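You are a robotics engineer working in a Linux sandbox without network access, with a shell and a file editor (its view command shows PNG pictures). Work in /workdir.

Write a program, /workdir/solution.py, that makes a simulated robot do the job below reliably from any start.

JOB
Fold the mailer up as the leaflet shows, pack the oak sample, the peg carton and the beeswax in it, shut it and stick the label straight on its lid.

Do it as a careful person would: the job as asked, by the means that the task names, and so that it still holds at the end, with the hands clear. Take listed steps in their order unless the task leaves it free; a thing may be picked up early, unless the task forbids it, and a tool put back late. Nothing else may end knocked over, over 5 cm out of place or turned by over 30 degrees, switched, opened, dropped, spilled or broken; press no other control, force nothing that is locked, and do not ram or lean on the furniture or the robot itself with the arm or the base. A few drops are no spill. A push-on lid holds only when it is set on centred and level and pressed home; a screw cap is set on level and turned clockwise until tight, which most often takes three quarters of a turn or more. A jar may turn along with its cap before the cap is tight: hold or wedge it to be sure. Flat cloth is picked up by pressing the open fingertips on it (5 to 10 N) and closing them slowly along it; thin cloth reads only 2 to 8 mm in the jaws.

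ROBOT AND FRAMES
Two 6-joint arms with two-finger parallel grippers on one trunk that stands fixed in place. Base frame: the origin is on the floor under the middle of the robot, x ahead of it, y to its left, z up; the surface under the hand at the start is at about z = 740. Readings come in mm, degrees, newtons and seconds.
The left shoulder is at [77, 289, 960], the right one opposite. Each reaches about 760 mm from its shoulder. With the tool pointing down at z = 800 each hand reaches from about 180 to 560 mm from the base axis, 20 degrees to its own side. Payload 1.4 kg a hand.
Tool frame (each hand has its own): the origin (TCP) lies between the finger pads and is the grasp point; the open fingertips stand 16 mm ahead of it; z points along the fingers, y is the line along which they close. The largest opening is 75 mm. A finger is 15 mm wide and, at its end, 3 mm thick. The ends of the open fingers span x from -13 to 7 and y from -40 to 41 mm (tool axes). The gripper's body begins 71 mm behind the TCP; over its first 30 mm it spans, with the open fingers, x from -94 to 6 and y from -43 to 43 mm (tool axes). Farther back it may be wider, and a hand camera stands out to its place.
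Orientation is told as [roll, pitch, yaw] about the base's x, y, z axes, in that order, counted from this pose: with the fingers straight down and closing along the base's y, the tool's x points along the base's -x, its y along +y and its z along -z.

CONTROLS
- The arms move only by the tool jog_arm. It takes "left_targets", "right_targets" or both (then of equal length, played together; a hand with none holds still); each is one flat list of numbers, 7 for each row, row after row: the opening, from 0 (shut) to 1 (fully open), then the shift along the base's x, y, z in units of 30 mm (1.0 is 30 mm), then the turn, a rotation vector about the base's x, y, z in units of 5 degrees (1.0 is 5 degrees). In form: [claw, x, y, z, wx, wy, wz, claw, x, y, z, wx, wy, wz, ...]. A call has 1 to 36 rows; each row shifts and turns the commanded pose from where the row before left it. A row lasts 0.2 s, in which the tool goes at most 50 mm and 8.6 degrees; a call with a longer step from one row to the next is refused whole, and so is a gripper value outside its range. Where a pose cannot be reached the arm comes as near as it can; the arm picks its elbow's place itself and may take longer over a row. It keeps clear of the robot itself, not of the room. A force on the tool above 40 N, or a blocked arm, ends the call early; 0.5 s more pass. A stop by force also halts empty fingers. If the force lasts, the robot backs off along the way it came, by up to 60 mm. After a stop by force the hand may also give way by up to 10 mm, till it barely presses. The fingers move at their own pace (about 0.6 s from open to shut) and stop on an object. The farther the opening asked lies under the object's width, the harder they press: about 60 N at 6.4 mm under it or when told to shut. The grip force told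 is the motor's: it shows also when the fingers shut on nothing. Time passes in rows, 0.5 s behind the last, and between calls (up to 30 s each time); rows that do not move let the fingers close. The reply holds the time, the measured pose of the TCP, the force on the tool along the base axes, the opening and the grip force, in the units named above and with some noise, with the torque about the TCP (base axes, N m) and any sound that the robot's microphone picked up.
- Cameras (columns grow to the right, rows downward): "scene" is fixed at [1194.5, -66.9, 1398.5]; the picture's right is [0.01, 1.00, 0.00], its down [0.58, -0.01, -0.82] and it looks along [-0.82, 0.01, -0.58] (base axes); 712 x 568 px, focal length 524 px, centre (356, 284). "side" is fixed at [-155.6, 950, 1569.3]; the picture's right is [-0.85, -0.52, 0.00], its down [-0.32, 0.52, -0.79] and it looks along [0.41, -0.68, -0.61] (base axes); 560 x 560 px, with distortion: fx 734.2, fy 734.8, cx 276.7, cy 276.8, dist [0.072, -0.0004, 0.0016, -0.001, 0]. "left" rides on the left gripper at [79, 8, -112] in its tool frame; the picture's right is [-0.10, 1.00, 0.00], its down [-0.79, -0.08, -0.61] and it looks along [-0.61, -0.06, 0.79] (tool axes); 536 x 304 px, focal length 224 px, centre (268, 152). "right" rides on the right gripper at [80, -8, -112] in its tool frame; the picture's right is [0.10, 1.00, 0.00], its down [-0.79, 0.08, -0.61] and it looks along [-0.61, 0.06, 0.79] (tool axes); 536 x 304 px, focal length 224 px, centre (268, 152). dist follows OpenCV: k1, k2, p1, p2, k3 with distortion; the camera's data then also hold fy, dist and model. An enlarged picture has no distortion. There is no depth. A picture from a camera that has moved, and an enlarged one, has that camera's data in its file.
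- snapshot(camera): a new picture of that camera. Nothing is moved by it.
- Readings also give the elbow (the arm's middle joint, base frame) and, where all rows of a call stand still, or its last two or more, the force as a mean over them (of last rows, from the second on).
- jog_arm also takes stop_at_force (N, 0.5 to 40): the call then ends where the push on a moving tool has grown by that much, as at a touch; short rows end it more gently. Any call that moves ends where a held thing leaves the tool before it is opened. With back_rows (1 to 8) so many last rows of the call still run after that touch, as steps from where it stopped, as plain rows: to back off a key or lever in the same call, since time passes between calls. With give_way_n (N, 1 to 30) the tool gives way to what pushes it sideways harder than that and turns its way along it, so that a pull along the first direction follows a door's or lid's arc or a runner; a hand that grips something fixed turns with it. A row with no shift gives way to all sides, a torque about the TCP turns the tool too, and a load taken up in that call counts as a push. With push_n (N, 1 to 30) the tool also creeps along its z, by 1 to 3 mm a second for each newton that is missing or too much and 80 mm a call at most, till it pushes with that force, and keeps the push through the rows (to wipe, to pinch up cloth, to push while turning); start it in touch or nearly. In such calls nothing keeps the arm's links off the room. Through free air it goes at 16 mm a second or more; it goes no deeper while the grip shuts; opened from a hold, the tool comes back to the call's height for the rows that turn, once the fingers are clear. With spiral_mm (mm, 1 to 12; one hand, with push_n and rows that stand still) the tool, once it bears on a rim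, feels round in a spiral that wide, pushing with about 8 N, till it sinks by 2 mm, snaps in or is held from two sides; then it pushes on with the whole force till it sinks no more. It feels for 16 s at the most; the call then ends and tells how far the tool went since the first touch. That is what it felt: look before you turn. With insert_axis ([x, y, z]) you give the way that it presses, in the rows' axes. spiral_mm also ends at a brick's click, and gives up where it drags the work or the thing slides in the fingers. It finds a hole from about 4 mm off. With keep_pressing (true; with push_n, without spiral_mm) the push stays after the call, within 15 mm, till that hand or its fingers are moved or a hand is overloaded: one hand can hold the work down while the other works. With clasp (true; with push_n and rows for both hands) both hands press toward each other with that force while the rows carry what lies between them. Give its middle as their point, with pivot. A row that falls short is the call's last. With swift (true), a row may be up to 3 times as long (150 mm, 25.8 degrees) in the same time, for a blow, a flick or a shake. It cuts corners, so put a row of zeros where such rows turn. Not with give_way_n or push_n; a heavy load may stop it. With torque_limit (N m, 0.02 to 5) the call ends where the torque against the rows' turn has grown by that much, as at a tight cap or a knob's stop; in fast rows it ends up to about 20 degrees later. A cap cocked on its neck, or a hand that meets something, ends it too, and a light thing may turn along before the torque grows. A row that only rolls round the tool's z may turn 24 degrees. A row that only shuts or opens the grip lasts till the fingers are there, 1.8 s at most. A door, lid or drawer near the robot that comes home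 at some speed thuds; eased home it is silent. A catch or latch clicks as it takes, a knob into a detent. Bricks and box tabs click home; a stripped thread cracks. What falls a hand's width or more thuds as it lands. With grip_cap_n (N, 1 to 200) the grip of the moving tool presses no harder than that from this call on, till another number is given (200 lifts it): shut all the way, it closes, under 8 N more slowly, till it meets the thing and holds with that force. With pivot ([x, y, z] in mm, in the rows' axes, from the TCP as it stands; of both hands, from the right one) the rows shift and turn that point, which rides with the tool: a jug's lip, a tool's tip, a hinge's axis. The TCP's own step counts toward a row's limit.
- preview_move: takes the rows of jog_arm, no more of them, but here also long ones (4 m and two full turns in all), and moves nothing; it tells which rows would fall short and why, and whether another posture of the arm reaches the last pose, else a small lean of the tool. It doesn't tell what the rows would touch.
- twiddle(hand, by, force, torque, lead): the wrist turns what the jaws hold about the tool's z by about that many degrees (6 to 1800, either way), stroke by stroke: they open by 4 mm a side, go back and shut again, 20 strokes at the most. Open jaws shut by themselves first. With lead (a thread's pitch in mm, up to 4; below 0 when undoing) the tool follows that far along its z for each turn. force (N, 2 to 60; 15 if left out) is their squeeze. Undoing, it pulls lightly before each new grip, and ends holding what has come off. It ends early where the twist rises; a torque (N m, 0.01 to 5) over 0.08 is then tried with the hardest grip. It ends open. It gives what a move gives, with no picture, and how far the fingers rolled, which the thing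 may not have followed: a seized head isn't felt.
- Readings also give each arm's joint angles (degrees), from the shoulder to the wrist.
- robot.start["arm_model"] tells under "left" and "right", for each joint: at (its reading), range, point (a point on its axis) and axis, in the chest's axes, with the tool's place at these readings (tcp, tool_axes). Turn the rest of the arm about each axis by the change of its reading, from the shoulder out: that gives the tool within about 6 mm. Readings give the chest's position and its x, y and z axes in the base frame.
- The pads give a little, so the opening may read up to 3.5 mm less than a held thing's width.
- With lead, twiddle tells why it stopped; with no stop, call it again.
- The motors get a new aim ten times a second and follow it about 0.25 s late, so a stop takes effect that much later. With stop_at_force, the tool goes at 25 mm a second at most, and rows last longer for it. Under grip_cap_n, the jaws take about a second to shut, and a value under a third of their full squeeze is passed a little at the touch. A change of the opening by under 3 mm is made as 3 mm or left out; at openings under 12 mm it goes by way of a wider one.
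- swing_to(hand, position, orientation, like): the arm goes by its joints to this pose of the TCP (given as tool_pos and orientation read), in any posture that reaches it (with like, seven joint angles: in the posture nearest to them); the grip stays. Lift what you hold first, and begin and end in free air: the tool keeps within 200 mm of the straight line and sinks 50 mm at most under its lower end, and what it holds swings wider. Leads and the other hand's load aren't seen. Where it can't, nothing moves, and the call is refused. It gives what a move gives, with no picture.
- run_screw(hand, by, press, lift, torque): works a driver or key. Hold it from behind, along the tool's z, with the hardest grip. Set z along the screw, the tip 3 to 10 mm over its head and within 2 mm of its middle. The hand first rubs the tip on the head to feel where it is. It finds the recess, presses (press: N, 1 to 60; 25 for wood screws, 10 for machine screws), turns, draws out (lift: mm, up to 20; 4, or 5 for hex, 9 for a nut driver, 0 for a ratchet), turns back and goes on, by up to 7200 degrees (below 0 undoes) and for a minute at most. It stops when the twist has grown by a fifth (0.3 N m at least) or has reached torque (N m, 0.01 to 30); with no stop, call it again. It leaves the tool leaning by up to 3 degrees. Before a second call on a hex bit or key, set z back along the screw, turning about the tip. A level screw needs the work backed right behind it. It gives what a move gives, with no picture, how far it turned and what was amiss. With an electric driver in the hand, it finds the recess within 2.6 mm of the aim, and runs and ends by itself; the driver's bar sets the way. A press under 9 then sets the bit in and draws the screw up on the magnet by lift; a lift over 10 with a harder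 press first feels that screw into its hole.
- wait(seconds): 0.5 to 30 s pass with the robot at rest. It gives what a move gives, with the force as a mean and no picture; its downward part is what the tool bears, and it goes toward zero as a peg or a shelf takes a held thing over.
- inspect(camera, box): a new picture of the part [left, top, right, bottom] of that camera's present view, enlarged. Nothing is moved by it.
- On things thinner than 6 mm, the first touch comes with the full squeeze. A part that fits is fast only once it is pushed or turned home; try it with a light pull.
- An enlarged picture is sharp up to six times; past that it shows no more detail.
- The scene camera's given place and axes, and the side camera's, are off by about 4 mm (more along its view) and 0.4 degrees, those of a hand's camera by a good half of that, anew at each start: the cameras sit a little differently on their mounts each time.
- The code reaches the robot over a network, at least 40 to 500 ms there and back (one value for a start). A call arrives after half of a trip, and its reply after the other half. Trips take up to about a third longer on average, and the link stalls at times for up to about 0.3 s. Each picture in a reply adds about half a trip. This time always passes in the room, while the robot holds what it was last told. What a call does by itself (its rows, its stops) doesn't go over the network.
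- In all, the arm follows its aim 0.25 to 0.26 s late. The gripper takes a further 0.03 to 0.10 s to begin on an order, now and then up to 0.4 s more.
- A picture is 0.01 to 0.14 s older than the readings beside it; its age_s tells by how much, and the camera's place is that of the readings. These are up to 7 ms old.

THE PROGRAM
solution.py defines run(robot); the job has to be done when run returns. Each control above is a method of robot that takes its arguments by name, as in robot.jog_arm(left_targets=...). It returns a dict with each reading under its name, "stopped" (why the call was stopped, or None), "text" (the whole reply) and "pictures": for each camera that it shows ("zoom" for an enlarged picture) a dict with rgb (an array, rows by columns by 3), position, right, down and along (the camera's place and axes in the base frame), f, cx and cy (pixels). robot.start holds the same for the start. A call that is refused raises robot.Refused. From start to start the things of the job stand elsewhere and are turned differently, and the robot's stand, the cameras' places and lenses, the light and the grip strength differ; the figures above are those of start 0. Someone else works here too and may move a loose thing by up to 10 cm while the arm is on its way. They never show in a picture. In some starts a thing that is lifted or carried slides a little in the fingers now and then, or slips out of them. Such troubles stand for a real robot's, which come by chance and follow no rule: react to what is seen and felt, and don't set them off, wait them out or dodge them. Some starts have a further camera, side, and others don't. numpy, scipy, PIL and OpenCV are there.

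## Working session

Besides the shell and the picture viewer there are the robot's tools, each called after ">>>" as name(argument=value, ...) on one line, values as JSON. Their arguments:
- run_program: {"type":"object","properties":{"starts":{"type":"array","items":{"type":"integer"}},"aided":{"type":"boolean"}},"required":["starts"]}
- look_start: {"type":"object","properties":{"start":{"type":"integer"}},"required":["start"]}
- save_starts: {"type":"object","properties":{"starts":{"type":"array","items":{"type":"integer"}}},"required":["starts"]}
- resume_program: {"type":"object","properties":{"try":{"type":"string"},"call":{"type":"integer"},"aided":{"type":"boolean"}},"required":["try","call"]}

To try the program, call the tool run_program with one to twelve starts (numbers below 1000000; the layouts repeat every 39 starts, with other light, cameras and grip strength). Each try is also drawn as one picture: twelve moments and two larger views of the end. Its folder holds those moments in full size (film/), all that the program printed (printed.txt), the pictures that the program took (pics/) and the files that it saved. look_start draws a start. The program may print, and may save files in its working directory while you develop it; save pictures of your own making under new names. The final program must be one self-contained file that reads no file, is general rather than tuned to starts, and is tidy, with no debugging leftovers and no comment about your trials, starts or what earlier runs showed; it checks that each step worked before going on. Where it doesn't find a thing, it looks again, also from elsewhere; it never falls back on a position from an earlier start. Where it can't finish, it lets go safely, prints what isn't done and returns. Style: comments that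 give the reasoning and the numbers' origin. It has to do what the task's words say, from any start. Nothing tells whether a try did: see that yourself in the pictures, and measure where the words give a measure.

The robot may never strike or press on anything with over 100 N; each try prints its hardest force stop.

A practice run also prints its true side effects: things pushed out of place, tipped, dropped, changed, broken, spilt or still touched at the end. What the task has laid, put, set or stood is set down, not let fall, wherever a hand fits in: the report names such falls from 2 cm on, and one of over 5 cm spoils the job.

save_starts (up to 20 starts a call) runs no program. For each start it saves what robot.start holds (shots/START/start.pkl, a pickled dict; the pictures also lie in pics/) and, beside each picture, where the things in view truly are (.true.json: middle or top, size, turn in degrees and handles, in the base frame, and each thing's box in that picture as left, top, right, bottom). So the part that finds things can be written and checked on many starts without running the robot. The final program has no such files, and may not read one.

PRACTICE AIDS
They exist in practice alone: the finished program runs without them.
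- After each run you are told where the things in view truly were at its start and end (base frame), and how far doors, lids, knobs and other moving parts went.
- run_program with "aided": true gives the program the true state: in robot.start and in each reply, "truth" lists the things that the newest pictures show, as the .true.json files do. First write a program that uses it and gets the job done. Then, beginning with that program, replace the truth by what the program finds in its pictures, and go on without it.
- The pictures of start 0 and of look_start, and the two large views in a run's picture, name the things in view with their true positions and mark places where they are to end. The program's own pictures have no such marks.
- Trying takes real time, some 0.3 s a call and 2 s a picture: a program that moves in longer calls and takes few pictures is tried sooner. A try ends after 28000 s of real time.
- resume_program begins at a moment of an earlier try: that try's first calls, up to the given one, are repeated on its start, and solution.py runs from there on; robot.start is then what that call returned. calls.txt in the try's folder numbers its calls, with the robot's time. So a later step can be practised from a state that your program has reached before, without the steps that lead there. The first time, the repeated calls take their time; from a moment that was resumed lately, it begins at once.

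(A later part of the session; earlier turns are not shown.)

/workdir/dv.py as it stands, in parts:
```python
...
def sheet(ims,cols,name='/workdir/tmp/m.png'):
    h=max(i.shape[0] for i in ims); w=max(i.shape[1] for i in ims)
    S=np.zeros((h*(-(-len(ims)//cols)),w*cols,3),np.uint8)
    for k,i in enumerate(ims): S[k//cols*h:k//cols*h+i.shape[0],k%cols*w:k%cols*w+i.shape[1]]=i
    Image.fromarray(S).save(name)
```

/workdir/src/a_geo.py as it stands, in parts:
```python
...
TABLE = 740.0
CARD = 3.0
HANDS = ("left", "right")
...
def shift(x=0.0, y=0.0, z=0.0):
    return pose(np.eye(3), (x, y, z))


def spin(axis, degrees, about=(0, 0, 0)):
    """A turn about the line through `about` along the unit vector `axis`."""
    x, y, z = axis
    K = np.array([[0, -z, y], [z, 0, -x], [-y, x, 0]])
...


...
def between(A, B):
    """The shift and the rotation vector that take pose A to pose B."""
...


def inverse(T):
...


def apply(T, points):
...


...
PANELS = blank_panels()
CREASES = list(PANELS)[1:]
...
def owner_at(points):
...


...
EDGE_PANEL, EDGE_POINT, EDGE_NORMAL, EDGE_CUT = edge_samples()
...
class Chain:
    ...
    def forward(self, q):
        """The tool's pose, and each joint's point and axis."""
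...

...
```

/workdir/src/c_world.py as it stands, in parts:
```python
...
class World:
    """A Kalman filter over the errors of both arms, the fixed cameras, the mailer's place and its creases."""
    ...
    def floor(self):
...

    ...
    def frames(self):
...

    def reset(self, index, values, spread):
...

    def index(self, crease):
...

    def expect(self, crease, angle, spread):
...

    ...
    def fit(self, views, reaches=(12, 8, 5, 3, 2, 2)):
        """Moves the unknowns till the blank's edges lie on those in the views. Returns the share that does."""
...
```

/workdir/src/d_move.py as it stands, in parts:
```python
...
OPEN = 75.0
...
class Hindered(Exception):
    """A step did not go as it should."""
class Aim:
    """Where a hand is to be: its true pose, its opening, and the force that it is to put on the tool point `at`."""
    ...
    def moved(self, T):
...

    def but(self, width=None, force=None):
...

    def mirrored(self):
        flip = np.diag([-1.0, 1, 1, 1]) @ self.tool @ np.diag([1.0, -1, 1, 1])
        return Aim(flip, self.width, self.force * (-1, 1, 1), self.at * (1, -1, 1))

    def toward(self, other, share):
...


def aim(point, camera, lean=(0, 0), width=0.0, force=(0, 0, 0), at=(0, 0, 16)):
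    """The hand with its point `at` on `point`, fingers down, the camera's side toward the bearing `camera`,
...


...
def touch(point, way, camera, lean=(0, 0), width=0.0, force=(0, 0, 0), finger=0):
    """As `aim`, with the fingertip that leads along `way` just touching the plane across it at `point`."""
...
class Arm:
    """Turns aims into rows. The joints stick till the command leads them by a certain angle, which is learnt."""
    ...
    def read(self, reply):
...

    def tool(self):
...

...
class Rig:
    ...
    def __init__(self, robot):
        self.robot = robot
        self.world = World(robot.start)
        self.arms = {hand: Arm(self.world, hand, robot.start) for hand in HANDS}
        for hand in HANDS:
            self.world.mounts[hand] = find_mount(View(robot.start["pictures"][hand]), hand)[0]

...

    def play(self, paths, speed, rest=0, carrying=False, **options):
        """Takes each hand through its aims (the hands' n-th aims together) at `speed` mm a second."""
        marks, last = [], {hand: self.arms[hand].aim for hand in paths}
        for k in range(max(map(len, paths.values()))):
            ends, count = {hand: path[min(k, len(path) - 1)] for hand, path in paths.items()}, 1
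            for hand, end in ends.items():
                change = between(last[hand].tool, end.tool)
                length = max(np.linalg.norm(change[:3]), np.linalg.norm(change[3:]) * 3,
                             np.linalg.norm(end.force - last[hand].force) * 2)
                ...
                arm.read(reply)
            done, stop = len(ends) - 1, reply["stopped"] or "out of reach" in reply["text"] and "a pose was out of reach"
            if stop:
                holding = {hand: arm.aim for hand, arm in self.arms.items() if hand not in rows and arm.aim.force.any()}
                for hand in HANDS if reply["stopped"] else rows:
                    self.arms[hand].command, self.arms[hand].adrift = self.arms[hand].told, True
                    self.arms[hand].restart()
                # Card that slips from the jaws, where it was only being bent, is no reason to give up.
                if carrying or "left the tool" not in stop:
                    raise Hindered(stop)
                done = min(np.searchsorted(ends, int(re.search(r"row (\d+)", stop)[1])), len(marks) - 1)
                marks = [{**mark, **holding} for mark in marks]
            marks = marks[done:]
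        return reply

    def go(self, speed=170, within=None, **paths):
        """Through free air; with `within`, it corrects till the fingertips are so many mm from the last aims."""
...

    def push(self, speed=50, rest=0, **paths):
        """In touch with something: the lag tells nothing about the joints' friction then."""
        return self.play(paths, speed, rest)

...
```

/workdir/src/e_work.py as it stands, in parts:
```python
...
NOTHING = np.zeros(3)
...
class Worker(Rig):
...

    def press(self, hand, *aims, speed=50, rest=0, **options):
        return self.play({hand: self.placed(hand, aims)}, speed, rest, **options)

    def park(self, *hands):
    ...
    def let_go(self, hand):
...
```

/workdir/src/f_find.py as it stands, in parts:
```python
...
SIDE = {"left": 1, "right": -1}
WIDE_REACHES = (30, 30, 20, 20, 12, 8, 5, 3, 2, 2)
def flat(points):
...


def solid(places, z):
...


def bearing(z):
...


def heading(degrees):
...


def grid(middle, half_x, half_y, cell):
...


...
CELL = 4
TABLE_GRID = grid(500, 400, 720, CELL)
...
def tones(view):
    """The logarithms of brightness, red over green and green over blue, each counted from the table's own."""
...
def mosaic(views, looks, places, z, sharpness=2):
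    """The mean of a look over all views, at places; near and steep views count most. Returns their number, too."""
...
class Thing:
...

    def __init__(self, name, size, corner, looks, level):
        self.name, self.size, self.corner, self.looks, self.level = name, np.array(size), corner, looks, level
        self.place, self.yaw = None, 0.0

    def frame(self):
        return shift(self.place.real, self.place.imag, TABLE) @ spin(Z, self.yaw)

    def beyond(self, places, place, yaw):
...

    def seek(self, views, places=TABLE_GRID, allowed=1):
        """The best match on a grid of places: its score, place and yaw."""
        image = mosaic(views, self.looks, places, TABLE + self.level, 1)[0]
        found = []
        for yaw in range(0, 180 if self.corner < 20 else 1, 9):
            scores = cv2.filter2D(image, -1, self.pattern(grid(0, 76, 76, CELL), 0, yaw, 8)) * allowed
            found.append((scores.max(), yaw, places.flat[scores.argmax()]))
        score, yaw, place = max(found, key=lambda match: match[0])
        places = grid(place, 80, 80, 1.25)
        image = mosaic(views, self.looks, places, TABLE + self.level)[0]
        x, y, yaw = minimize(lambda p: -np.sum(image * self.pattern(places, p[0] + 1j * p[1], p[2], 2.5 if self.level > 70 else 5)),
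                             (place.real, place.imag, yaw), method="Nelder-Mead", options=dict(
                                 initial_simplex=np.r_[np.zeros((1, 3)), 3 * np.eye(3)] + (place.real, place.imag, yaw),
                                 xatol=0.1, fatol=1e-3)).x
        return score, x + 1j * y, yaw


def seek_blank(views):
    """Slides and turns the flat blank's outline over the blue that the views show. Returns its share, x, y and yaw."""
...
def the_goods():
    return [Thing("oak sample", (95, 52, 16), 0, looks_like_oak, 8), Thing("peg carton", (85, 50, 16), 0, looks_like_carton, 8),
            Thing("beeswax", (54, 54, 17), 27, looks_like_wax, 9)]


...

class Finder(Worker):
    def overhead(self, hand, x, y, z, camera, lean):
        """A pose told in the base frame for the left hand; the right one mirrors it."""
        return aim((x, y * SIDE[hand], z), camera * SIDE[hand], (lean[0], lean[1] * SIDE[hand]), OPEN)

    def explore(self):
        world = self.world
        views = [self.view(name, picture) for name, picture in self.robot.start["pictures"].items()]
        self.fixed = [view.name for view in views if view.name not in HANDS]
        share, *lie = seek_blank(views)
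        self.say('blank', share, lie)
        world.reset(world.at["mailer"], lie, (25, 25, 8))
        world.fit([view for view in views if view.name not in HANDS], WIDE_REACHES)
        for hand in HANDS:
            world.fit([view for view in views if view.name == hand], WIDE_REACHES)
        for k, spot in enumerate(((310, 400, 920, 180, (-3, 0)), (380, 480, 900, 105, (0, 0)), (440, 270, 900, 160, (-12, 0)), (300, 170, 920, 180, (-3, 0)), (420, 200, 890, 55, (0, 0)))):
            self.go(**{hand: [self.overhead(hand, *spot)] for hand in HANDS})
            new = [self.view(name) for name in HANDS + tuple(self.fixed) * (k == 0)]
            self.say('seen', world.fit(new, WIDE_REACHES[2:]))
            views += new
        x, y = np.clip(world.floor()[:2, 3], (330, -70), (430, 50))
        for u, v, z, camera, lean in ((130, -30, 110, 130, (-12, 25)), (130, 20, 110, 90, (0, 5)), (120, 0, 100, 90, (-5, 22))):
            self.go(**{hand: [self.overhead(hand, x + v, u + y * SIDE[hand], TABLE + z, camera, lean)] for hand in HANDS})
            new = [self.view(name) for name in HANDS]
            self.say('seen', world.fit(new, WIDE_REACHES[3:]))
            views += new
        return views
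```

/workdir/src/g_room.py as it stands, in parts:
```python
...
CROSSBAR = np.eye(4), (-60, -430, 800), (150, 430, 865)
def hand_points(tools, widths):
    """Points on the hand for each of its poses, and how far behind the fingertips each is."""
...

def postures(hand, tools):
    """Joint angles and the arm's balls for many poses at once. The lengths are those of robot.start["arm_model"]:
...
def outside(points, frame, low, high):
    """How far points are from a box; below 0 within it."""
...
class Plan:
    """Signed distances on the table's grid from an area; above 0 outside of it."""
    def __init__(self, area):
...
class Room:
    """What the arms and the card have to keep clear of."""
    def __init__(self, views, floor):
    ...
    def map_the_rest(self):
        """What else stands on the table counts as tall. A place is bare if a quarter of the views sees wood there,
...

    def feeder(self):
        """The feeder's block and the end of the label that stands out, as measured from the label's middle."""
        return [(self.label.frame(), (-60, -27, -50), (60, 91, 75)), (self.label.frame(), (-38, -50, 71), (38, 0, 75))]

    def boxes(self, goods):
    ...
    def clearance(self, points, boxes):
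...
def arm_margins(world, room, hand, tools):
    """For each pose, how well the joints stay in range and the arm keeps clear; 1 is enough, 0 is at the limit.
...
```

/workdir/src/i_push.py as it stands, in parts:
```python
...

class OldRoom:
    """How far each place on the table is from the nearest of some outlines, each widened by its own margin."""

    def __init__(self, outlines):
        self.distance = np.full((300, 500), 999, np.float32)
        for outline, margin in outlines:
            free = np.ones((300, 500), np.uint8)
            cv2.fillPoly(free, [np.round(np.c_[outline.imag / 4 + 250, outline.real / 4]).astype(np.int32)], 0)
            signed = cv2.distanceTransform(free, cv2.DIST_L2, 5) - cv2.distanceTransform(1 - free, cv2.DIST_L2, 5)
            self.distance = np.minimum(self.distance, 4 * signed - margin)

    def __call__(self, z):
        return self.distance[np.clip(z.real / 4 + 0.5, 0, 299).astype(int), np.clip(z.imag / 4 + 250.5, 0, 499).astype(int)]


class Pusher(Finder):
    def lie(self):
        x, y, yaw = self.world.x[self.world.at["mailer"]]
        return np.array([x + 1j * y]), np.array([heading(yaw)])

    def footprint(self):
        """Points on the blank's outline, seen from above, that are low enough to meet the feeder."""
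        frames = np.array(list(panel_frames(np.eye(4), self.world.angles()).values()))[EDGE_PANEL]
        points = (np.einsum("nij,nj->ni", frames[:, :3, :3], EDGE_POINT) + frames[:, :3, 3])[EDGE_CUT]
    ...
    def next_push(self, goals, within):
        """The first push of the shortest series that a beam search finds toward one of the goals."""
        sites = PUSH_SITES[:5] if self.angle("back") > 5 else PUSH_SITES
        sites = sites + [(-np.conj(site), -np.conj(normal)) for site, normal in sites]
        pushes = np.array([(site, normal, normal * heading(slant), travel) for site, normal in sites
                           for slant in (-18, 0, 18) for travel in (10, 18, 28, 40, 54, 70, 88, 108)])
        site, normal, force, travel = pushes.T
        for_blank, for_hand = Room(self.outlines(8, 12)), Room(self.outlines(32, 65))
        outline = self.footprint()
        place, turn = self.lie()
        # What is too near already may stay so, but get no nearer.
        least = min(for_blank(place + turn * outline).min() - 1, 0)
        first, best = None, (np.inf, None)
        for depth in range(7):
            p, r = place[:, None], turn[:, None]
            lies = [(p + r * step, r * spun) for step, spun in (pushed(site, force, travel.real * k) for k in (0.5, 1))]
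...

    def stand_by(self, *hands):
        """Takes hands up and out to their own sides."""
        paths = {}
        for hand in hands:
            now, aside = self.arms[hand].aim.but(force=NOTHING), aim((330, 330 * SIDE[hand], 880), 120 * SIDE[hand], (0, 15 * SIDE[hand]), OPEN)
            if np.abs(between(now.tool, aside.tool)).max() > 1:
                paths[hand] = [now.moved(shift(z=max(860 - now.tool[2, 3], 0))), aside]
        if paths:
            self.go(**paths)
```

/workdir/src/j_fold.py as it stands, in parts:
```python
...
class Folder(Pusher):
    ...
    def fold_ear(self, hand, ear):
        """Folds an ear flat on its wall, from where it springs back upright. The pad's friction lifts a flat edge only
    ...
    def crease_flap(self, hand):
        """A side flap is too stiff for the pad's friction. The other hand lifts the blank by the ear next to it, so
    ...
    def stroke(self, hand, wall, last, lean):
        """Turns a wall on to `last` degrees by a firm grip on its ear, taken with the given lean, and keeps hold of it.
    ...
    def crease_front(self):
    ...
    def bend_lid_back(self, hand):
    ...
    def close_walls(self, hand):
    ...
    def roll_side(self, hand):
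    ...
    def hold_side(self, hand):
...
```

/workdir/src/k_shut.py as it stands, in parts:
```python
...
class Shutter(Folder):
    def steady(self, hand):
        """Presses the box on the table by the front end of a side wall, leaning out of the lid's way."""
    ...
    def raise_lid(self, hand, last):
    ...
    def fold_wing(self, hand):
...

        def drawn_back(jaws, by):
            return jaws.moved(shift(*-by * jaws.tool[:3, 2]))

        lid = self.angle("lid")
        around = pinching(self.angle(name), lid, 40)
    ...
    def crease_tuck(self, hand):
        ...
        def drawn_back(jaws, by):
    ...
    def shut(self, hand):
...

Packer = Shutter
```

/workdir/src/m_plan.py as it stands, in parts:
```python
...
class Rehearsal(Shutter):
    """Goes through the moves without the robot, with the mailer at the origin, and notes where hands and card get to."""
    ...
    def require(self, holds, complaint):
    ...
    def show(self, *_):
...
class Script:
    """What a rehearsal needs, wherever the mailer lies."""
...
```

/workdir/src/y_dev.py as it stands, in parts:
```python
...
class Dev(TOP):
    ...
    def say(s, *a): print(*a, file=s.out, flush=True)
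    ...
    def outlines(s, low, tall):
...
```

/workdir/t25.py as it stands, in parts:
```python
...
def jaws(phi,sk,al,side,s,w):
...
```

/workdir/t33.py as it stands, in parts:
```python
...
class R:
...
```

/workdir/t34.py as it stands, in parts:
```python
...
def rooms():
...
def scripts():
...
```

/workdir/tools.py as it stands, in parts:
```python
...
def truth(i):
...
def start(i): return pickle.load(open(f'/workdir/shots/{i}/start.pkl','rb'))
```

```bash
cd /workdir; cp -r src bak/src_ctx5; python3 - <<'E'
s=open('src/f_find.py').read()
a=s.index('class Finder(Worker):')
s=s[:a].rstrip()+'\n'
s=s.replace('''        score, yaw, place = max(found, key=lambda match: match[0])
        places = grid(place, 80, 80, 1.25)''','''        score, yaw, place = max(found, key=lambda match: match[0])
        places = grid(place, 80, 80, 1.25)''')
open('src/f_find.py','w').write(s)
s=open('src/g_room.py').read()
s=s.replace('''    def feeder(self):''','''    def free_for(self, thing):
        """Where on the table's grid a thing may be: on the table, and not where another one is."""
        free = self.off_table(TABLE_GRID) < -10
        for other in self.goods + [self.label]:
            if other is not thing and other.place is not None:
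                free &= other.beyond(TABLE_GRID, other.place, other.yaw) > 15
        return free

    def plan(self, low, tall):
        """Distances from the goods less `low`, or from the taller things less `tall`, whichever is smaller."""
        def near(boxes, z):
            return Plan(np.min([outside(solid(TABLE_GRID, TABLE + z), *box) for box in boxes], 0) < 1).distance

        plan = Plan(self.blank)
        plan.distance = np.minimum(near(self.boxes(self.goods), 8) - low,
                                   np.minimum(near(self.feeder(), 73), self.off_rest.distance) - tall)
        return plan

    def feeder(self):''')
s+='''

# ---------------------------------------------------------------- looking round

# x, y, z, the camera's bearing and the lean, for the left hand; the right one mirrors them.
LOOKOUTS = ((310, 400, 920, 180, (-3, 0)), (380, 480, 900, 105, (0, 0)), (440, 270, 900, 160, (-12, 0)),
            (300, 170, 920, 180, (-3, 0)), (420, 200, 890, 55, (0, 0)))
MORE_LOOKOUTS = ((330, 300, 910, 130, (0, 0)), (400, 400, 900, 180, (-10, 0)), (330, 480, 900, 150, (0, 0)))
# A thing scores 0.5 to 0.9 where it is.
FOUND = 0.42


def turn_label_to_feeder(label, views):
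    """The label's outline is the same both ways round; the dark feeder shows beyond its far end."""
    beyond = grid(72j, 45, 12, 6) * heading(label.yaw)
    ends = [mosaic(views, lambda light, *_: light, label.place + s * beyond, TABLE + label.level, 0)[0].mean() for s in (1, -1)]
    label.yaw = (label.yaw + 180 * np.argmin(ends) + 180) % 360 - 180


class Finder(Worker):
    def travel(self, hand, goal, height, **options):
        """Through the air by way of the joints, which keeps them in range, with the fingertips at least so high."""
        arm, height = self.arms[hand], TABLE + height
        ends = [end.moved(shift(z=max(height - apply(end.tool, (0, 0, 16))[2], 0))) for end in (arm.aim.but(force=NOTHING), goal)]
        first, last = postures(hand, np.array([end.tool for end in ends]))[0]
        path = ends[:1]
        for share in np.linspace(0, 1, int(np.abs(last - first).max() / 25) + 2)[1:-1]:
            path.append(Aim(arm.chain.forward(first + (last - first) * share)[0], goal.width))
            path[-1].tool[2, 3] = ends[0].toward(ends[1], share).tool[2, 3]
        return self.go(**{hand: path + [ends[1], goal]}, **options)

    def stand_by(self, *hands):
        """Takes hands up and out to their own sides."""
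        for hand in hands:
            aside = self.overhead(hand, 330, 330, 880, 120, (0, 15))
            if np.abs(between(self.arms[hand].aim.tool, aside.tool)).max() > 1:
                self.travel(hand, aside, 105)

    def overhead(self, hand, x, y, z, camera, lean):
        return aim((x, y * SIDE[hand], z), camera * SIDE[hand], (lean[0], lean[1] * SIDE[hand]), OPEN)

    def look_from(self, spot, hands=HANDS):
        self.go(**{hand: [self.overhead(hand, *spot)] for hand in hands})
        return [self.view(hand) for hand in hands]

    def toned(self, views):
        for view in views:
            self.world.place(view)
            view.tones = tones(view)
        return views

    def find_blank(self, views):
        world = self.world
        share, *lie = seek_blank(views)
        world.reset(world.at["mailer"], lie, (25, 25, 8))
        for cameras in (self.fixed, ["left"], ["right"]):
            world.fit([view for view in views if view.name in cameras], WIDE_REACHES)
        return share

    def explore(self):
        """Finds the blank, learns on it how the arms and cameras err, and then maps the table."""
        world, views = self.world, [self.view(name, picture) for name, picture in self.robot.start["pictures"].items()]
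        share = self.find_blank(views); self.say('blank', share)
        for spot in LOOKOUTS:
            new = self.look_from(spot) + [self.view(name) for name in self.fixed if spot is LOOKOUTS[0]]
            views += new
            if share < 0.2:
                share = self.find_blank(new)
            else:
                world.fit(new, WIDE_REACHES[2:])
        self.require(share >= 0.2, "the blank was not found")
        x, y = np.clip(world.floor()[:2, 3], (330, -70), (430, 50))
        for u, v, z, camera, lean in ((130, -30, 110, 130, (-12, 25)), (130, 20, 110, 90, (0, 5)), (120, 0, 100, 90, (-5, 22))):
            self.go(**{hand: [self.overhead(hand, x + v, u + y * SIDE[hand], TABLE + z, camera, lean)] for hand in HANDS})
            views += [self.view(hand) for hand in HANDS]
            world.fit(views[-2:], WIDE_REACHES[3:])
        room = self.room = Room(self.toned(views), world.floor())
        for thing in room.goods[::-1] + [room.label]:
            if not self.spot(thing, views):
                self.search_for(thing)
        turn_label_to_feeder(room.label, views)
        room.map_the_rest()

    def spot(self, thing, views, near=None):
        """Notes where the views show a thing, within `near` mm of its last place or anywhere; tells whether they do."""
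        allowed = self.room.free_for(thing) & (near is None or np.abs(TABLE_GRID - thing.place) < near)
        score, place, yaw = thing.seek(views, allowed); self.seen(thing, score, place, yaw)
        if score > FOUND:
            thing.place, thing.yaw = place, thing.yaw + (yaw - thing.yaw + 90) % 180 - 90
        return score > FOUND

    def search_for(self, thing):
        self.stand_by(*HANDS)
        views = self.toned([self.view(name) for name in self.fixed])
        for spots in (MORE_LOOKOUTS, LOOKOUTS[:4]):
            for spot in spots:
                views += self.toned(self.look_from(spot))
            if self.spot(thing, views):
                return
        raise Hindered(f"the {thing.name} was not found")
'''
open('src/g_room.py','w').write(s)
s=open('src/f_find.py').read()
s=s.replace('''    def seek(self, views, places=TABLE_GRID, allowed=1):
        """The best match on a grid of places: its score, place and yaw."""
        image = mosaic(views, self.looks, places, TABLE + self.level, 1)[0]''','''    def seek(self, views, allowed):
        """The best match among the allowed places of the table's grid: its score, place and yaw."""
        image = mosaic(views, self.looks, TABLE_GRID, TABLE + self.level, 1)[0]''').replace('yaw, places.flat[scores.argmax()]','yaw, TABLE_GRID.flat[scores.argmax()]')
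open('src/f_find.py','w').write(s)
s=open('src/d_move.py').read()
s=s.replace('''        self.world = World(robot.start)
        self.arms = {hand: Arm(self.world, hand, robot.start) for hand in HANDS}
        for hand in HANDS:''','''        self.world = World(robot.start)
        self.arms = {hand: Arm(self.world, hand, robot.start) for hand in HANDS}
        self.fixed = [name for name in robot.start["pictures"] if name not in HANDS]
        for hand in HANDS:''')
s=s.replace('''    def mirrored(self):
        flip''','''    def drawn_back(self, by):
        return self.moved(shift(*-by * self.tool[:3, 2]))

    def mirrored(self):
        flip''')
open('src/d_move.py','w').write(s)
import re
s=open('src/k_shut.py').read()
s=s.replace('''        def drawn_back(jaws, by):
            return jaws.moved(shift(*-by * jaws.tool[:3, 2]))

''','')
s=re.sub(r'drawn_back\((\w+(?:\([^()]*\))?), (\d+)\)',r'\1.drawn_back(\2)',s).replace('\n\nPacker = Shutter\n','')
open('src/k_shut.py','w').write(s)
s=open('src/i_push.py').read()
a=s.index('class OldRoom:'); b=s.index('class Pusher(Finder):')
s=s[:a]+s[b:].replace('class Pusher(Finder)','class Pusher(Carrier)')
s=s.replace('Room(self.outlines(8, 12)), Room(self.outlines(32, 65))','self.room.plan(8, 12), self.room.plan(32, 65)')
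s=s[:s.index('\n    def stand_by')]
open('src/i_push.py','w').write(s)
E
grep -n drawn_back src/k_shut.py | head -20; cat t25.py; python3 - <<'E'
import sys; sys.argv=['x']
import glob
from PIL import Image
E
```

```text
47:        self.move(hand, around.drawn_back(60), around, within=2)
53:        self.move(hand, pinching(53, low, 36).drawn_back(55), pinching(15, low, 36).drawn_back(75))
67:        self.move(hand, near.drawn_back(60), near, within=2)
72:        self.move(hand, squeezing(75, 0).drawn_back(60))
85:        self.move(hand, around.drawn_back(40).moved(shift(70)), around.drawn_back(40), around, within=2)
90:        self.move(hand, pinching(-15, 58, 36).drawn_back(45), pinching(-15, 58, 36).drawn_back(45).moved(shift(90)))
from plan import *
import json, itertools
def jaws(phi,sk,al,side,s,w):
    p=np.array([-22*sin(phi),-37,0]); f=np.array([sin(phi),cos(phi),0]); c=Z*side
    down=np.array([-sin(sk),cos(sk),0])
    return spin(np.cross(Z,down),al,p+s*down)@pose(np.c_[np.cross(c,f),c,f],p)@shift(0,0,-12)
SP=np.vstack(SETS)
def score(h,T,w,boxes):
    q,L=ik(h,T,np.full(len(T),float(w))); lim=CH[h].limits.copy(); lim[2,0]=30
    j=np.minimum(q-lim[:,0],lim[:,1]-q).min(1)/8; p=on(L,SP)
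    bar=(np.linalg.norm(np.maximum(np.maximum((-60,-430,800)-p,p-(150,430,865)),0),axis=2)-SP[:,4]).min(1)/25
    C=CLOUD[h]; P=on(L,C); out=np.minimum(j,bar)
    need=np.minimum(2.5+np.where(C[:,0]<3,16.3-C[:,3],220)*.08,12)
    out=np.minimum(out,((P[...,2]-TABLE-C[:,4])/15).min(1))
    for B,lo,hi in boxes:
        p=apply(inverse(B),P); out=np.minimum(out,((np.linalg.norm(np.maximum(np.maximum(lo-p,p-hi),0),axis=2)-C[:,4])/need).min(1))
    return out
PHI=range(-90,91,15); SK=(0,-10,10,-20,20); AL=(20,30,40,50,60)
G=np.array(list(itertools.product(PHI,SK,AL,(1,-1))))
if __name__=='__main__':
  T0=np.array([jaws(*g,16,0) for g in G]); T1=np.array([jaws(*g,70,0) for g in G])
  place={}
  for h in HANDS:
    for flip in (0,180):
      sc=9
      for y in (-30,40):
        B=shift(392,y,TABLE)@spin(Z,-90); F=B@shift(20.5,0,72)@spin(Z,flip); bx=[(B,np.array([-95,-61,0]),np.array([95,61,72]))]
        sc=np.minimum(sc,np.minimum(score(h,F@T0,0,bx),score(h,F@T1,0,bx)))
      for side in (1,-1):
        print(h,flip,side,' '.join(f'{p}:'+''.join(str(a//10) for a in AL if sc[(G==(p,0,a,side)).all(1)][0]>.8) for p in PHI))
        for p in PHI: place[h,p,side]=max(place.get((h,p,side),-9),sc[(G[:,0]==p)&(G[:,1]==0)&(G[:,3]==side)].max())
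  for i in range(39):
    t=json.load(open(f'shots/{i}/pics/000_scene.true.json'))['things']; l=[x for x in t if x['name']=='label'][0]
    L=shift(*l['centre'])@spin(Z,l['yaw']); out=[]
    for h in HANDS:
        bx=[(L,np.array([-60,-27,-75]),np.array([60,91,0]))]
        sc=np.minimum(np.minimum(score(h,L@T0,30,bx),score(h,L@T0,0,bx)),score(h,L@T1,0,bx)); sc=np.minimum(sc,[place[h,g[0],g[3]] for g in G])
        cost=np.maximum(1-sc,0)*100+np.abs(G[:,1])+np.abs(G[:,2]-30)*.3+np.abs(G[:,0])*.05; k=cost.argmin()
        out.append(f'{h[0]} {G[k]} {sc[k]:.1f}')
    print(i,l['centre'][:2],l['yaw'],' | '.join(out))
```

```bash
cd /workdir; cat > src/h_carry.py <<'E'


# ---------------------------------------------------------------- carrying the goods

# The lean toward the camera lifts the fingers' wide blades over the box's wall; the grip may be off the middle.
GRIP_SHAPES = np.array([(lean, along) for lean in (10, 18, 26, 34) for along in (-14, 0, 14)])
GRIPS = [touch((along, 0, 4), -Z, 0, (lean, 0), OPEN) for lean, along in GRIP_SHAPES]
# Enough for 60 g at a friction of 0.3 with a wide margin, and too little to dent a carton.
LIGHT_GRIP = 12


def shortfall(margins):
    return np.maximum(1 - margins, 0) ** 2


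class Carrier(Finder):
    """The goods stand on the left, so the left hand carries them."""

    def hand_margins(self, hand, tools, boxes, width=OPEN):
        points = hand_points(tools, width)[0]
        return np.min([*arm_margins(self.world, self.room, hand, tools), self.room.clearance(points, boxes).min(1) / 6,
                       outside(points, *CROSSBAR).min(1) / 25], 0)

    def card_boxes(self):
        """The panels that stand up, made thick toward their outer faces."""
        return [(frame, (*PANELS[name][3].min(0)[:2], -20), (*PANELS[name][3].max(0)[:2], 9 if "outer" in name else CARD))
                for name, frame in self.world.frames().items()
                if name.split()[-1] in ("front", "back", "lid", "tuck", "wing", "outer") and frame[2, 2] < 0.9]

    def grip_costs(self, good, frames, width, above):
        """For each frame and grip, how short of room the arm is down there and at the pose `above` it."""
        room = self.room
        boxes = room.feeder() + self.card_boxes() + room.boxes([other for other in room.goods if other is not good])
        tools = [(np.array(frames)[:, None] @ np.array([lift(grip).tool for grip in GRIPS])).reshape(-1, 4, 4)
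                 for lift in (lambda grip: grip, above)]
        margins = np.minimum(*(self.hand_margins("left", part, boxes, width) for part in tools))
        return shortfall(margins).reshape(len(frames), -1)

    def plan_carry(self, good, targets, prices=0.0):
        """The cost of the best way to take a good to one of the targets (frames whose x points to the hand's camera);
        the grip, in the good's frame; and the frame that the good ends in."""
        turns = np.array([spin(Z, turn) for turn in range(0, 360, 15 if good.corner else 180)])
        take = self.grip_costs(good, good.frame() @ turns, OPEN, lambda grip: grip.drawn_back(100))
        put = self.grip_costs(good, targets, good.size[1] + 7, lambda grip: grip.moved(shift(z=80))) + np.reshape(prices, (-1, 1))
        lean, along = GRIP_SHAPES.T
        costs = take.min(0) + put.min(0) + 0.002 * np.abs(lean - 16) + np.abs(along) * (9 if good.corner else 0.004)
        k = costs.argmin()
        turn = turns[take[:, k].argmin()]
        return costs[k], GRIPS[k].moved(turn), targets[put[:, k].argmin()] @ inverse(turn)

    def come_over(self, good, plan):
        """Takes the open hand to just above the good, looking again on the way. Returns the plan that still holds."""
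        for _ in range(5):
            cost, grip, target = plan()
            if cost > 0.8:
                self.draw_in(good)
                continue
            planned = good.place, good.yaw
            for back in (100, 50):
                self.travel("left", grip.drawn_back(back).moved(good.frame()), 100 if back > 50 else 0)
                if not self.spot(good, self.toned([self.view("left")]), 170):
                    self.search_for(good)
                    break
                if abs(good.place - planned[0]) > 20 or abs(good.yaw - planned[1]) > 15:
                    break
            else:
                return grip, target
        raise Hindered(f"the {good.name} cannot be reached")

    def draw_in(self, good):
        """Hooks a good that is too far out for a grip, and draws it toward the shoulder."""
        inward = heading(bearing(flat(self.arms["left"].chain.points[0]) - good.place))
        line = good.place - inward * np.arange(70)
        behind, lean = line[good.beyond(line, good.place, good.yaw) < 20][-1], 36 * inward
        hook = touch(solid(behind, TABLE + 3), -Z, bearing(inward) - 90, (lean.real, lean.imag))
        end = hook.moved(shift(*solid(105 * inward, 0)))
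        self.travel("left", hook.moved(shift(z=35)), 100)
        self.go(left=[hook], within=3, speed=80)
        self.push(60, 1, left=[end.but(force=solid(1.5 * inward, 0))]); self.show("drawn in", "left")
        self.go(left=[end.moved(shift(*solid(-12 * inward, 12))), end.moved(shift(z=100))])
        good.place += 85 * inward
        self.travel("left", aim(solid(good.place + 60 * inward, TABLE + 130), bearing(inward), (-10, 0), OPEN), 100)
        if not self.spot(good, self.toned([self.view("left")]), 170):
            self.search_for(good)

    def carry(self, good, plan, height):
        """Takes a good where the plan says, with its bottom so high on the way, and sets it down."""
        arm = self.arms["left"]
        self.stand_by("right")
        grip, target = self.come_over(good, plan)
        around, down = grip.moved(good.frame()), grip.but(0).moved(target)
        self.go(left=[around], within=2, speed=90)
        self.push(rest=7, grip_cap_n=LIGHT_GRIP, left=[around.but(0)]); self.show("gripped", "left")
        self.require(-5 < arm.width - good.size[1] < 3, f"the {good.name} is not in the jaws")
        self.carrying = True
        self.travel("left", down.moved(shift(z=TABLE + height - target[2, 3])), height, speed=130)
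        self.go(left=[arm.aim], within=2)
        good.place, good.yaw, good.base = flat(target[:3, 3]), bearing(flat(target[:3, 0])), target[2, 3] - TABLE
        self.require(arm.width > good.size[1] - 6, f"the {good.name} has slipped from the jaws")
        self.push(60, left=[down.moved(shift(z=6))])
        self.push(25, 1, left=[down.but(force=-2.5 * Z)]); self.show("set", "left")
        self.carrying = False
        free = down.but(good.size[1] + 7)
        self.push(left=[down])
        self.push(rest=4, grip_cap_n=200, left=[free])
        self.go(left=[free.moved(shift(z=TABLE + height - target[2, 3] + 15))], speed=110)

    def depots(self, good, busy):
        """Places on the table for a good that is in the way, and what speaks against each."""
        room = self.room
        places, yaws = (part.ravel() for part in np.meshgrid(grid(400 + 330j, 200, 280, 20), (90, 135, 180)))
        corners = places + heading(yaws) * np.array([[1], [-1]]) * (good.size[0] - good.size[1]) / 2
        others = [other.beyond(corners, other.place, other.yaw) for other in room.goods if other is not good]
        wood = Plan(cv2.blur(np.maximum(room.wood, room.blank), (5, 5)) < 0.6)
        # These are distances from the good's middle line; half of its width is 26 mm.
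        prices = (shortfall((busy(corners).min(0) - 26) / 30) + shortfall((np.min(others, (0, 1)) - 26) / 35)
                  + shortfall((-room.off_table(corners).max(0) - 26) / 60) + shortfall((room.off_rest(corners).min(0) - 26) / 50)
                  + 0.2 * shortfall(np.maximum(wood(corners).min(0), 0) / 26) + np.abs(places - good.place) / 2000)
        best = np.argsort(prices + shortfall((480 - np.abs(places - flat(self.arms["left"].chain.points[0]))) / 20))[:60]
        return [shift(place.real, place.imag, TABLE) @ spin(Z, yaw) for place, yaw in zip(places[best], yaws[best])], prices[best]
E
python3 - <<'E'
s=open('/workdir/src/f_find.py').read()
s=s.replace('''    def __init__(self, name, size, corner, looks, level):
        self.name, self.size, self.corner, self.looks, self.level = name, np.array(size), corner, looks, level
        self.place, self.yaw = None, 0.0

    def frame(self):
        return shift(self.place.real, self.place.imag, TABLE) @ spin(Z, self.yaw)
''','''    def __init__(self, name, size, corner, looks, base=0.0):
        self.name, self.size, self.corner, self.looks = name, np.array(size), corner, looks
        self.place, self.yaw, self.base = None, 0.0, base

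    def frame(self):
        return shift(self.place.real, self.place.imag, TABLE + self.base) @ spin(Z, self.yaw)
''')
s=s.replace('''        image = mosaic(views, self.looks, TABLE_GRID, TABLE + self.level, 1)[0]''','''        level = TABLE + self.base + self.size[2] / 2
        image = mosaic(views, self.looks, TABLE_GRID, level, 1)[0]''').replace('places, TABLE + self.level)[0]','places, level)[0]').replace('2.5 if self.level > 70 else 5','5 if self.size[2] else 2.5')
s=s.replace('looks_like_oak, 8)','looks_like_oak)').replace('looks_like_carton, 8)','looks_like_carton)').replace('looks_like_wax, 9)','looks_like_wax)')
open('/workdir/src/f_find.py','w').write(s)
s=open('/workdir/src/g_room.py').read()
s=s.replace('(-60, -27, -50), (60, 91, 75)), (self.label.frame(), (-38, -50, 71), (38, 0, 75))','(-60, -27, -125), (60, 91, 0)), (self.label.frame(), (-38, -50, -4), (38, 0, 0))').replace('TABLE + label.level','TABLE + label.base')
open('/workdir/src/g_room.py','w').write(s)
s=open('/workdir/src/d_move.py').read()
s=s.replace('rest=0, carrying=False, **options','rest=0, **options').replace('if carrying or','if self.carrying or').replace('''        self.fixed = [''','''        self.carrying = False
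        self.fixed = [''').replace('''    def push(self, speed=50, rest=0, **paths):
        """In touch with something: the lag tells nothing about the joints' friction then."""
        return self.play(paths, speed, rest)''','''    def push(self, speed=50, rest=0, **options):
        """In touch with something: the lag tells nothing about the joints' friction then."""
        return self.play({hand: options.pop(hand) for hand in HANDS if hand in options}, speed, rest, **options)''')
open('/workdir/src/d_move.py','w').write(s)
E
cat > src/n_job.py <<'E'


# ---------------------------------------------------------------- the job

def area(points, cell=8):
    """The part of the table's grid that points cover."""
    covered = np.zeros(TABLE_GRID.shape, np.uint8)
    cells = (flat(points) - TABLE_GRID[0, 0]) / CELL + 0.5 + 0.5j
    covered[tuple(np.clip(part, 0, n - 1).astype(int) for part, n in zip((cells.real, cells.imag), covered.shape))] = 1
    return cv2.morphologyEx(covered, cv2.MORPH_CLOSE, np.ones((cell, cell))) > 0


class Packer(Shutter):
    def rehearse(self):
        rehearsal, self.scripts = Rehearsal(self), {}
        for name, moves in (("ears", Folder.fold_ears), ("box", Folder.fold_box), ("lid", Shutter.shut_box)):
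            rehearsal.moments, rehearsal.card = [], []
            moves(rehearsal)
            self.scripts[name] = Script(rehearsal)

    def cost(self, names, lie):
        return sum(shortfall(self.scripts[name].margins(self.world, self.room, *lie)).sum() for name in names)

    def best_lie(self, names):
        """Where the mailer has to lie for these parts of the job, and how short of room the arms still are there."""
        def cost(lie):
            return self.cost(names, lie) + 1e-6 * np.sum(((lie - (390, 5, -90)) * (1, 1, 4)) ** 2)

        tried = sorted((np.array([x, y, yaw]) for x in (340, 370, 400) for y in range(-150, 151, 50) for yaw in (-125, -110, -95, -80)), key=cost)
        found = min((minimize(cost, lie, method="Nelder-Mead", options=dict(
            initial_simplex=lie + np.r_[np.zeros((1, 3)), np.diag([15, 25, 6])], xatol=1, fatol=0.02, maxfev=60))
            for lie in tried[:3]), key=lambda result: result.fun)
        return found.x, found.fun

    def busy_area(self, lies):
        """Where the blank will be pushed along, and where card and hands will come down to the goods' height."""
        now, parts = self.world.x[self.world.at["mailer"]], []
        for name, lie in lies.items():
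            script, turn = self.scripts[name], (lie[2] - now[2] + 180) % 360 - 180
            points = apply(shift(*lie[:2]) @ spin(Z, lie[2]), np.vstack([script.hands, script.card]))
            parts.append(points[points[:, 2] < TABLE + 32])
            for share in np.linspace(0.3, 1, 8) if name == "ears" else ():
                parts.append(apply(shift(*(now + (lie - now) * share)[:2]) @ spin(Z, now[2] + turn * share), EDGE_POINT))
        return Plan(area(np.vstack(parts)))

    def overlap(self, good, busy):
        return busy.distance[good.beyond(TABLE_GRID, good.place, good.yaw) < 0].min()
E
cat >> src/j_fold.py <<'E'

    def fold_ears(self):
        for hand in ("right", "left"):
            for ear in ("back ear", "front ear"):
                self.fold_ear(hand, ear)

    def fold_box(self):
        self.crease_flap("right"), self.crease_flap("left"), self.crease_front()
        self.stroke('right', 'back', 32, -6), self.stroke('left', 'back', 63, -6), self.bend_lid_back('right'), self.stroke('right', 'back', 94, -6), self.close_walls('right')
        self.roll_side('right'), self.let_go('left'), self.hold_side('right'), self.roll_side('left'), self.let_go('right')
E
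cat >> src/k_shut.py <<'E'

    def shut_box(self):
        self.steady('left'), self.raise_lid('right', 18), self.fold_wing('right'), self.let_go('left'), self.park('right'), self.steady('right'), self.fold_wing('left')
        self.crease_tuck('left'), self.shut('left'), self.let_go('right')
E
cat > t40.py <<'E'
from t34 import *
from multiprocessing import Pool
RM=rooms()
def make(i):
    p=Packer(R(i)); m=truth(i)['mailer']; w=p.world; w.reset(w.at['mailer'],[*m['centre'][:2],m['yaw']],(1,1,.5)); p.room=room=RM[i]
    room.blank=Plan(owner_at(apply(inverse(w.floor()), solid(TABLE_GRID, TABLE))) > 0)(TABLE_GRID) < 14
    return p
def fold(p,lie):
    w=p.world; w.reset(w.at['mailer'],lie,(1,1,1))
    for c in CREASES: w.expect(c,0 if 'wing' in c or c=='tuck' else -33 if c=='lid' else 90,1)
def job(i):
    t0=time.time(); p=make(i); p.rehearse(); A,c=p.best_lie(['ears','box']); B,cb=p.best_lie(['lid']); lies=dict(ears=A,box=A,lid=B)
    out=f'{i:2d} A {A.round()} {c:.1f} B {B.round()} {cb:.1f}'
    if c>.6:
        (lies['ears'],c1),(lies['box'],c2)=p.best_lie(['ears']),p.best_lie(['box']); out+=f' split {lies["ears"].round()} {c1:.1f} {lies["box"].round()} {c2:.1f}'
    busy=p.busy_area(lies); im=np.dstack([p.room.wood*150,(busy.distance<0)*120+(p.room.off_table.distance<0)*50,(p.room.off_rest.distance<0)*255]).astype(np.uint8)
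    for g in sorted(p.room.goods,key=lambda g:p.overlap(g,busy)):
        im[g.beyond(TABLE_GRID,g.place,g.yaw)<0]=(0,0,0)
        if p.overlap(g,busy)<25:
            c,grip,T=p.plan_carry(g,*p.depots(g,busy)); out+=f' | {g.name[:3]}>{c:.2f}'; g.place,g.yaw=flat(T[:3,3]),bearing(flat(T[:3,0]))
    for g in p.room.goods: im[g.beyond(TABLE_GRID,g.place,g.yaw)<0]=(255,255,255)
    fold(p,B); out+=' || pack'
    for k,g in enumerate(list(p.room.goods)):
        c,grip,T=p.plan_carry(g,[p.world.floor()@shift(0,0,3+16*k)@spin(Z,180)]); out+=f' {c:.2f}'; p.room.goods.remove(g)
    im=im[::-1,::-1].copy(); cv2.putText(im,str(i),(2,195),0,.6,(255,255,255),1)
    return out+' %.0fs'%(time.time()-t0),im[40:,:300]
if __name__=='__main__':
    with Pool(2) as P: res=P.map(job,[int(a) for a in sys.argv[1:]] or range(39))
    print('\n'.join(r[0] for r in res)); sheet([r[1] for r in res],6)
E
OMP_NUM_THREADS=1 python3 t40.py
```

```text
 0 A [ 340. -123.  -90.] 1.7 B [400.   4. -91.] 0.0 split [ 352. -154.  -89.] 0.3 [ 333. -116.  -91.] 1.0 | oak>0.03 || pack 0.04 0.00 0.00 6s
 1 A [391.  61. -96.] 0.0 B [400.   4. -91.] 0.0 | bee>0.04 | oak>0.11 || pack 0.04 0.00 0.00 4s
 2 A [388.  -3. -86.] 0.0 B [400.   4. -91.] 0.0 | bee>0.09 | peg>0.07 || pack 0.04 0.00 0.00 4s
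 3 A [ 317.   58. -114.] 6.1 B [400.   4. -91.] 0.0 split [ 316.   62. -114.] 3.4 [368. -96. -81.] 2.0 | bee>0.18 | oak>0.06 | peg>0.48 || pack 0.04 0.00 0.00 6s
 4 A [377. -66. -90.] 0.0 B [400.   4. -91.] 0.0 || pack 6.77 0.00 0.00 4s
 5 A [390.  87. -99.] 0.7 B [400.   6. -90.] 0.0 split [396.  67. -94.] 0.0 [ 345.   94. -101.] 1.0 | peg>0.04 || pack 0.04 0.00 0.00 6s
 6 A [368. -60. -93.] 0.4 B [400.   4. -91.] 0.0 | oak>0.02 | peg>0.05 || pack 0.92 0.00 0.00 4s
 7 A [408.  32. -94.] 0.0 B [400.   4. -91.] 0.0 || pack 0.04 0.00 0.00 4s
 8 A [408.  18. -92.] 0.0 B [400.   4. -91.] 0.0 | oak>0.03 || pack 0.04 0.00 0.00 4s
 9 A [407.  14. -91.] 0.0 B [400.   4. -91.] 0.0 | bee>0.11 | oak>0.05 || pack 0.04 0.00 0.00 4s
10 A [368. -67. -87.] 0.0 B [400.   4. -91.] 0.0 | bee>0.03 | oak>321.86 || pack 3.38 0.00 0.00 4s
11 A [369.  29. -97.] 0.6 B [400.   4. -91.] 0.0 | bee>0.04 || pack 0.04 0.00 0.00 4s
12 A [ 357. -106.  -91.] 0.5 B [400.   4. -91.] 0.0 | peg>0.11 || pack 0.04 0.00 0.00 4s
13 A [367. -62. -88.] 0.1 B [400.   4. -91.] 0.0 | peg>0.06 || pack 0.04 0.05 0.00 4s
14 A [407.  33. -94.] 0.0 B [400.   4. -91.] 0.0 | bee>0.04 || pack 25.24 0.00 0.00 4s
15 A [387. -42. -90.] 0.0 B [400.   4. -91.] 0.0 | bee>0.10 || pack 0.04 0.00 0.00 4s
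16 A [383. -86. -85.] 0.0 B [400.   4. -91.] 0.0 || pack 0.04 0.00 0.04 4s
17 A [404.   5. -89.] 0.0 B [400.   4. -91.] 0.0 || pack 0.19 0.00 0.00 4s
18 A [380. -53. -91.] 0.0 B [400.   4. -91.] 0.0 | peg>0.05 | bee>0.09 || pack 0.04 0.00 0.00 4s
19 A [391. -34. -90.] 0.0 B [400.   4. -91.] 0.0 || pack 0.10 0.00 0.00 4s
20 A [401.  -2. -89.] 0.0 B [400.   4. -91.] 0.0 | bee>0.04 || pack 0.04 0.00 0.00 4s
21 A [400.   1. -88.] 0.0 B [400.   4. -91.] 0.0 | peg>0.06 || pack 0.18 0.00 0.00 4s
22 A [395.  -1. -87.] 0.0 B [400.   4. -91.] 0.0 | bee>0.05 || pack 0.10 0.00 0.00 4s
23 A [407.  35. -94.] 0.0 B [400.   4. -91.] 0.0 | peg>0.08 || pack 0.04 0.00 0.00 4s
24 A [385. -16. -87.] 0.0 B [400.   4. -91.] 0.0 | bee>0.04 || pack 0.06 0.00 0.00 4s
25 A [384.  -9. -85.] 0.0 B [400.   4. -91.] 0.0 || pack 0.04 0.00 0.00 4s
26 A [374.  62. -97.] 0.2 B [401.   5. -90.] 0.0 | peg>0.04 | oak>0.01 || pack 0.04 0.00 0.00 4s
27 A [ 352.   36. -113.] 3.8 B [400.   4. -90.] 0.0 split [ 352.   34. -112.] 2.4 [ 347.   41. -118.] 1.1 | peg>0.05 || pack 0.04 0.00 0.00 6s
28 A [403.  -2. -90.] 0.0 B [400.   4. -91.] 0.0 | bee>0.09 || pack 0.04 0.00 0.00 4s
29 A [ 368. -104.  -86.] 0.1 B [400.   4. -91.] 0.0 || pack 0.04 0.00 1.95 4s
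30 A [ 389.   96. -102.] 0.1 B [401.   5. -90.] 0.0 | oak>0.02 | peg>0.04 || pack 0.04 0.00 0.01 4s
31 A [403.  43. -94.] 0.0 B [400.   4. -91.] 0.0 || pack 0.04 0.00 0.00 4s
32 A [397.  40. -98.] 0.0 B [400.   4. -91.] 0.0 | oak>0.13 | peg>0.05 || pack 0.04 0.00 0.00 4s
33 A [ 389.   71. -102.] 0.1 B [401.   5. -90.] 0.0 | oak>0.01 || pack 0.04 0.00 1.08 4s
34 A [400.   3. -88.] 0.0 B [400.   4. -91.] 0.0 || pack 0.04 0.00 0.00 4s
35 A [405.   2. -90.] 0.0 B [400.   4. -91.] 0.0 | bee>0.03 || pack 0.04 0.02 0.00 4s
36 A [383.   2. -84.] 0.0 B [400.   4. -91.] 0.0 | oak>0.01 | peg>0.19 || pack 0.04 0.00 0.00 4s
37 A [399.  -1. -88.] 0.0 B [400.   4. -91.] 0.0 || pack 0.04 0.00 0.52 4s
38 A [409.   4. -90.] 0.0 B [400.   4. -91.] 0.0 | peg>0.21 | bee>0.03 || pack 0.04 0.00 0.00 4s
```

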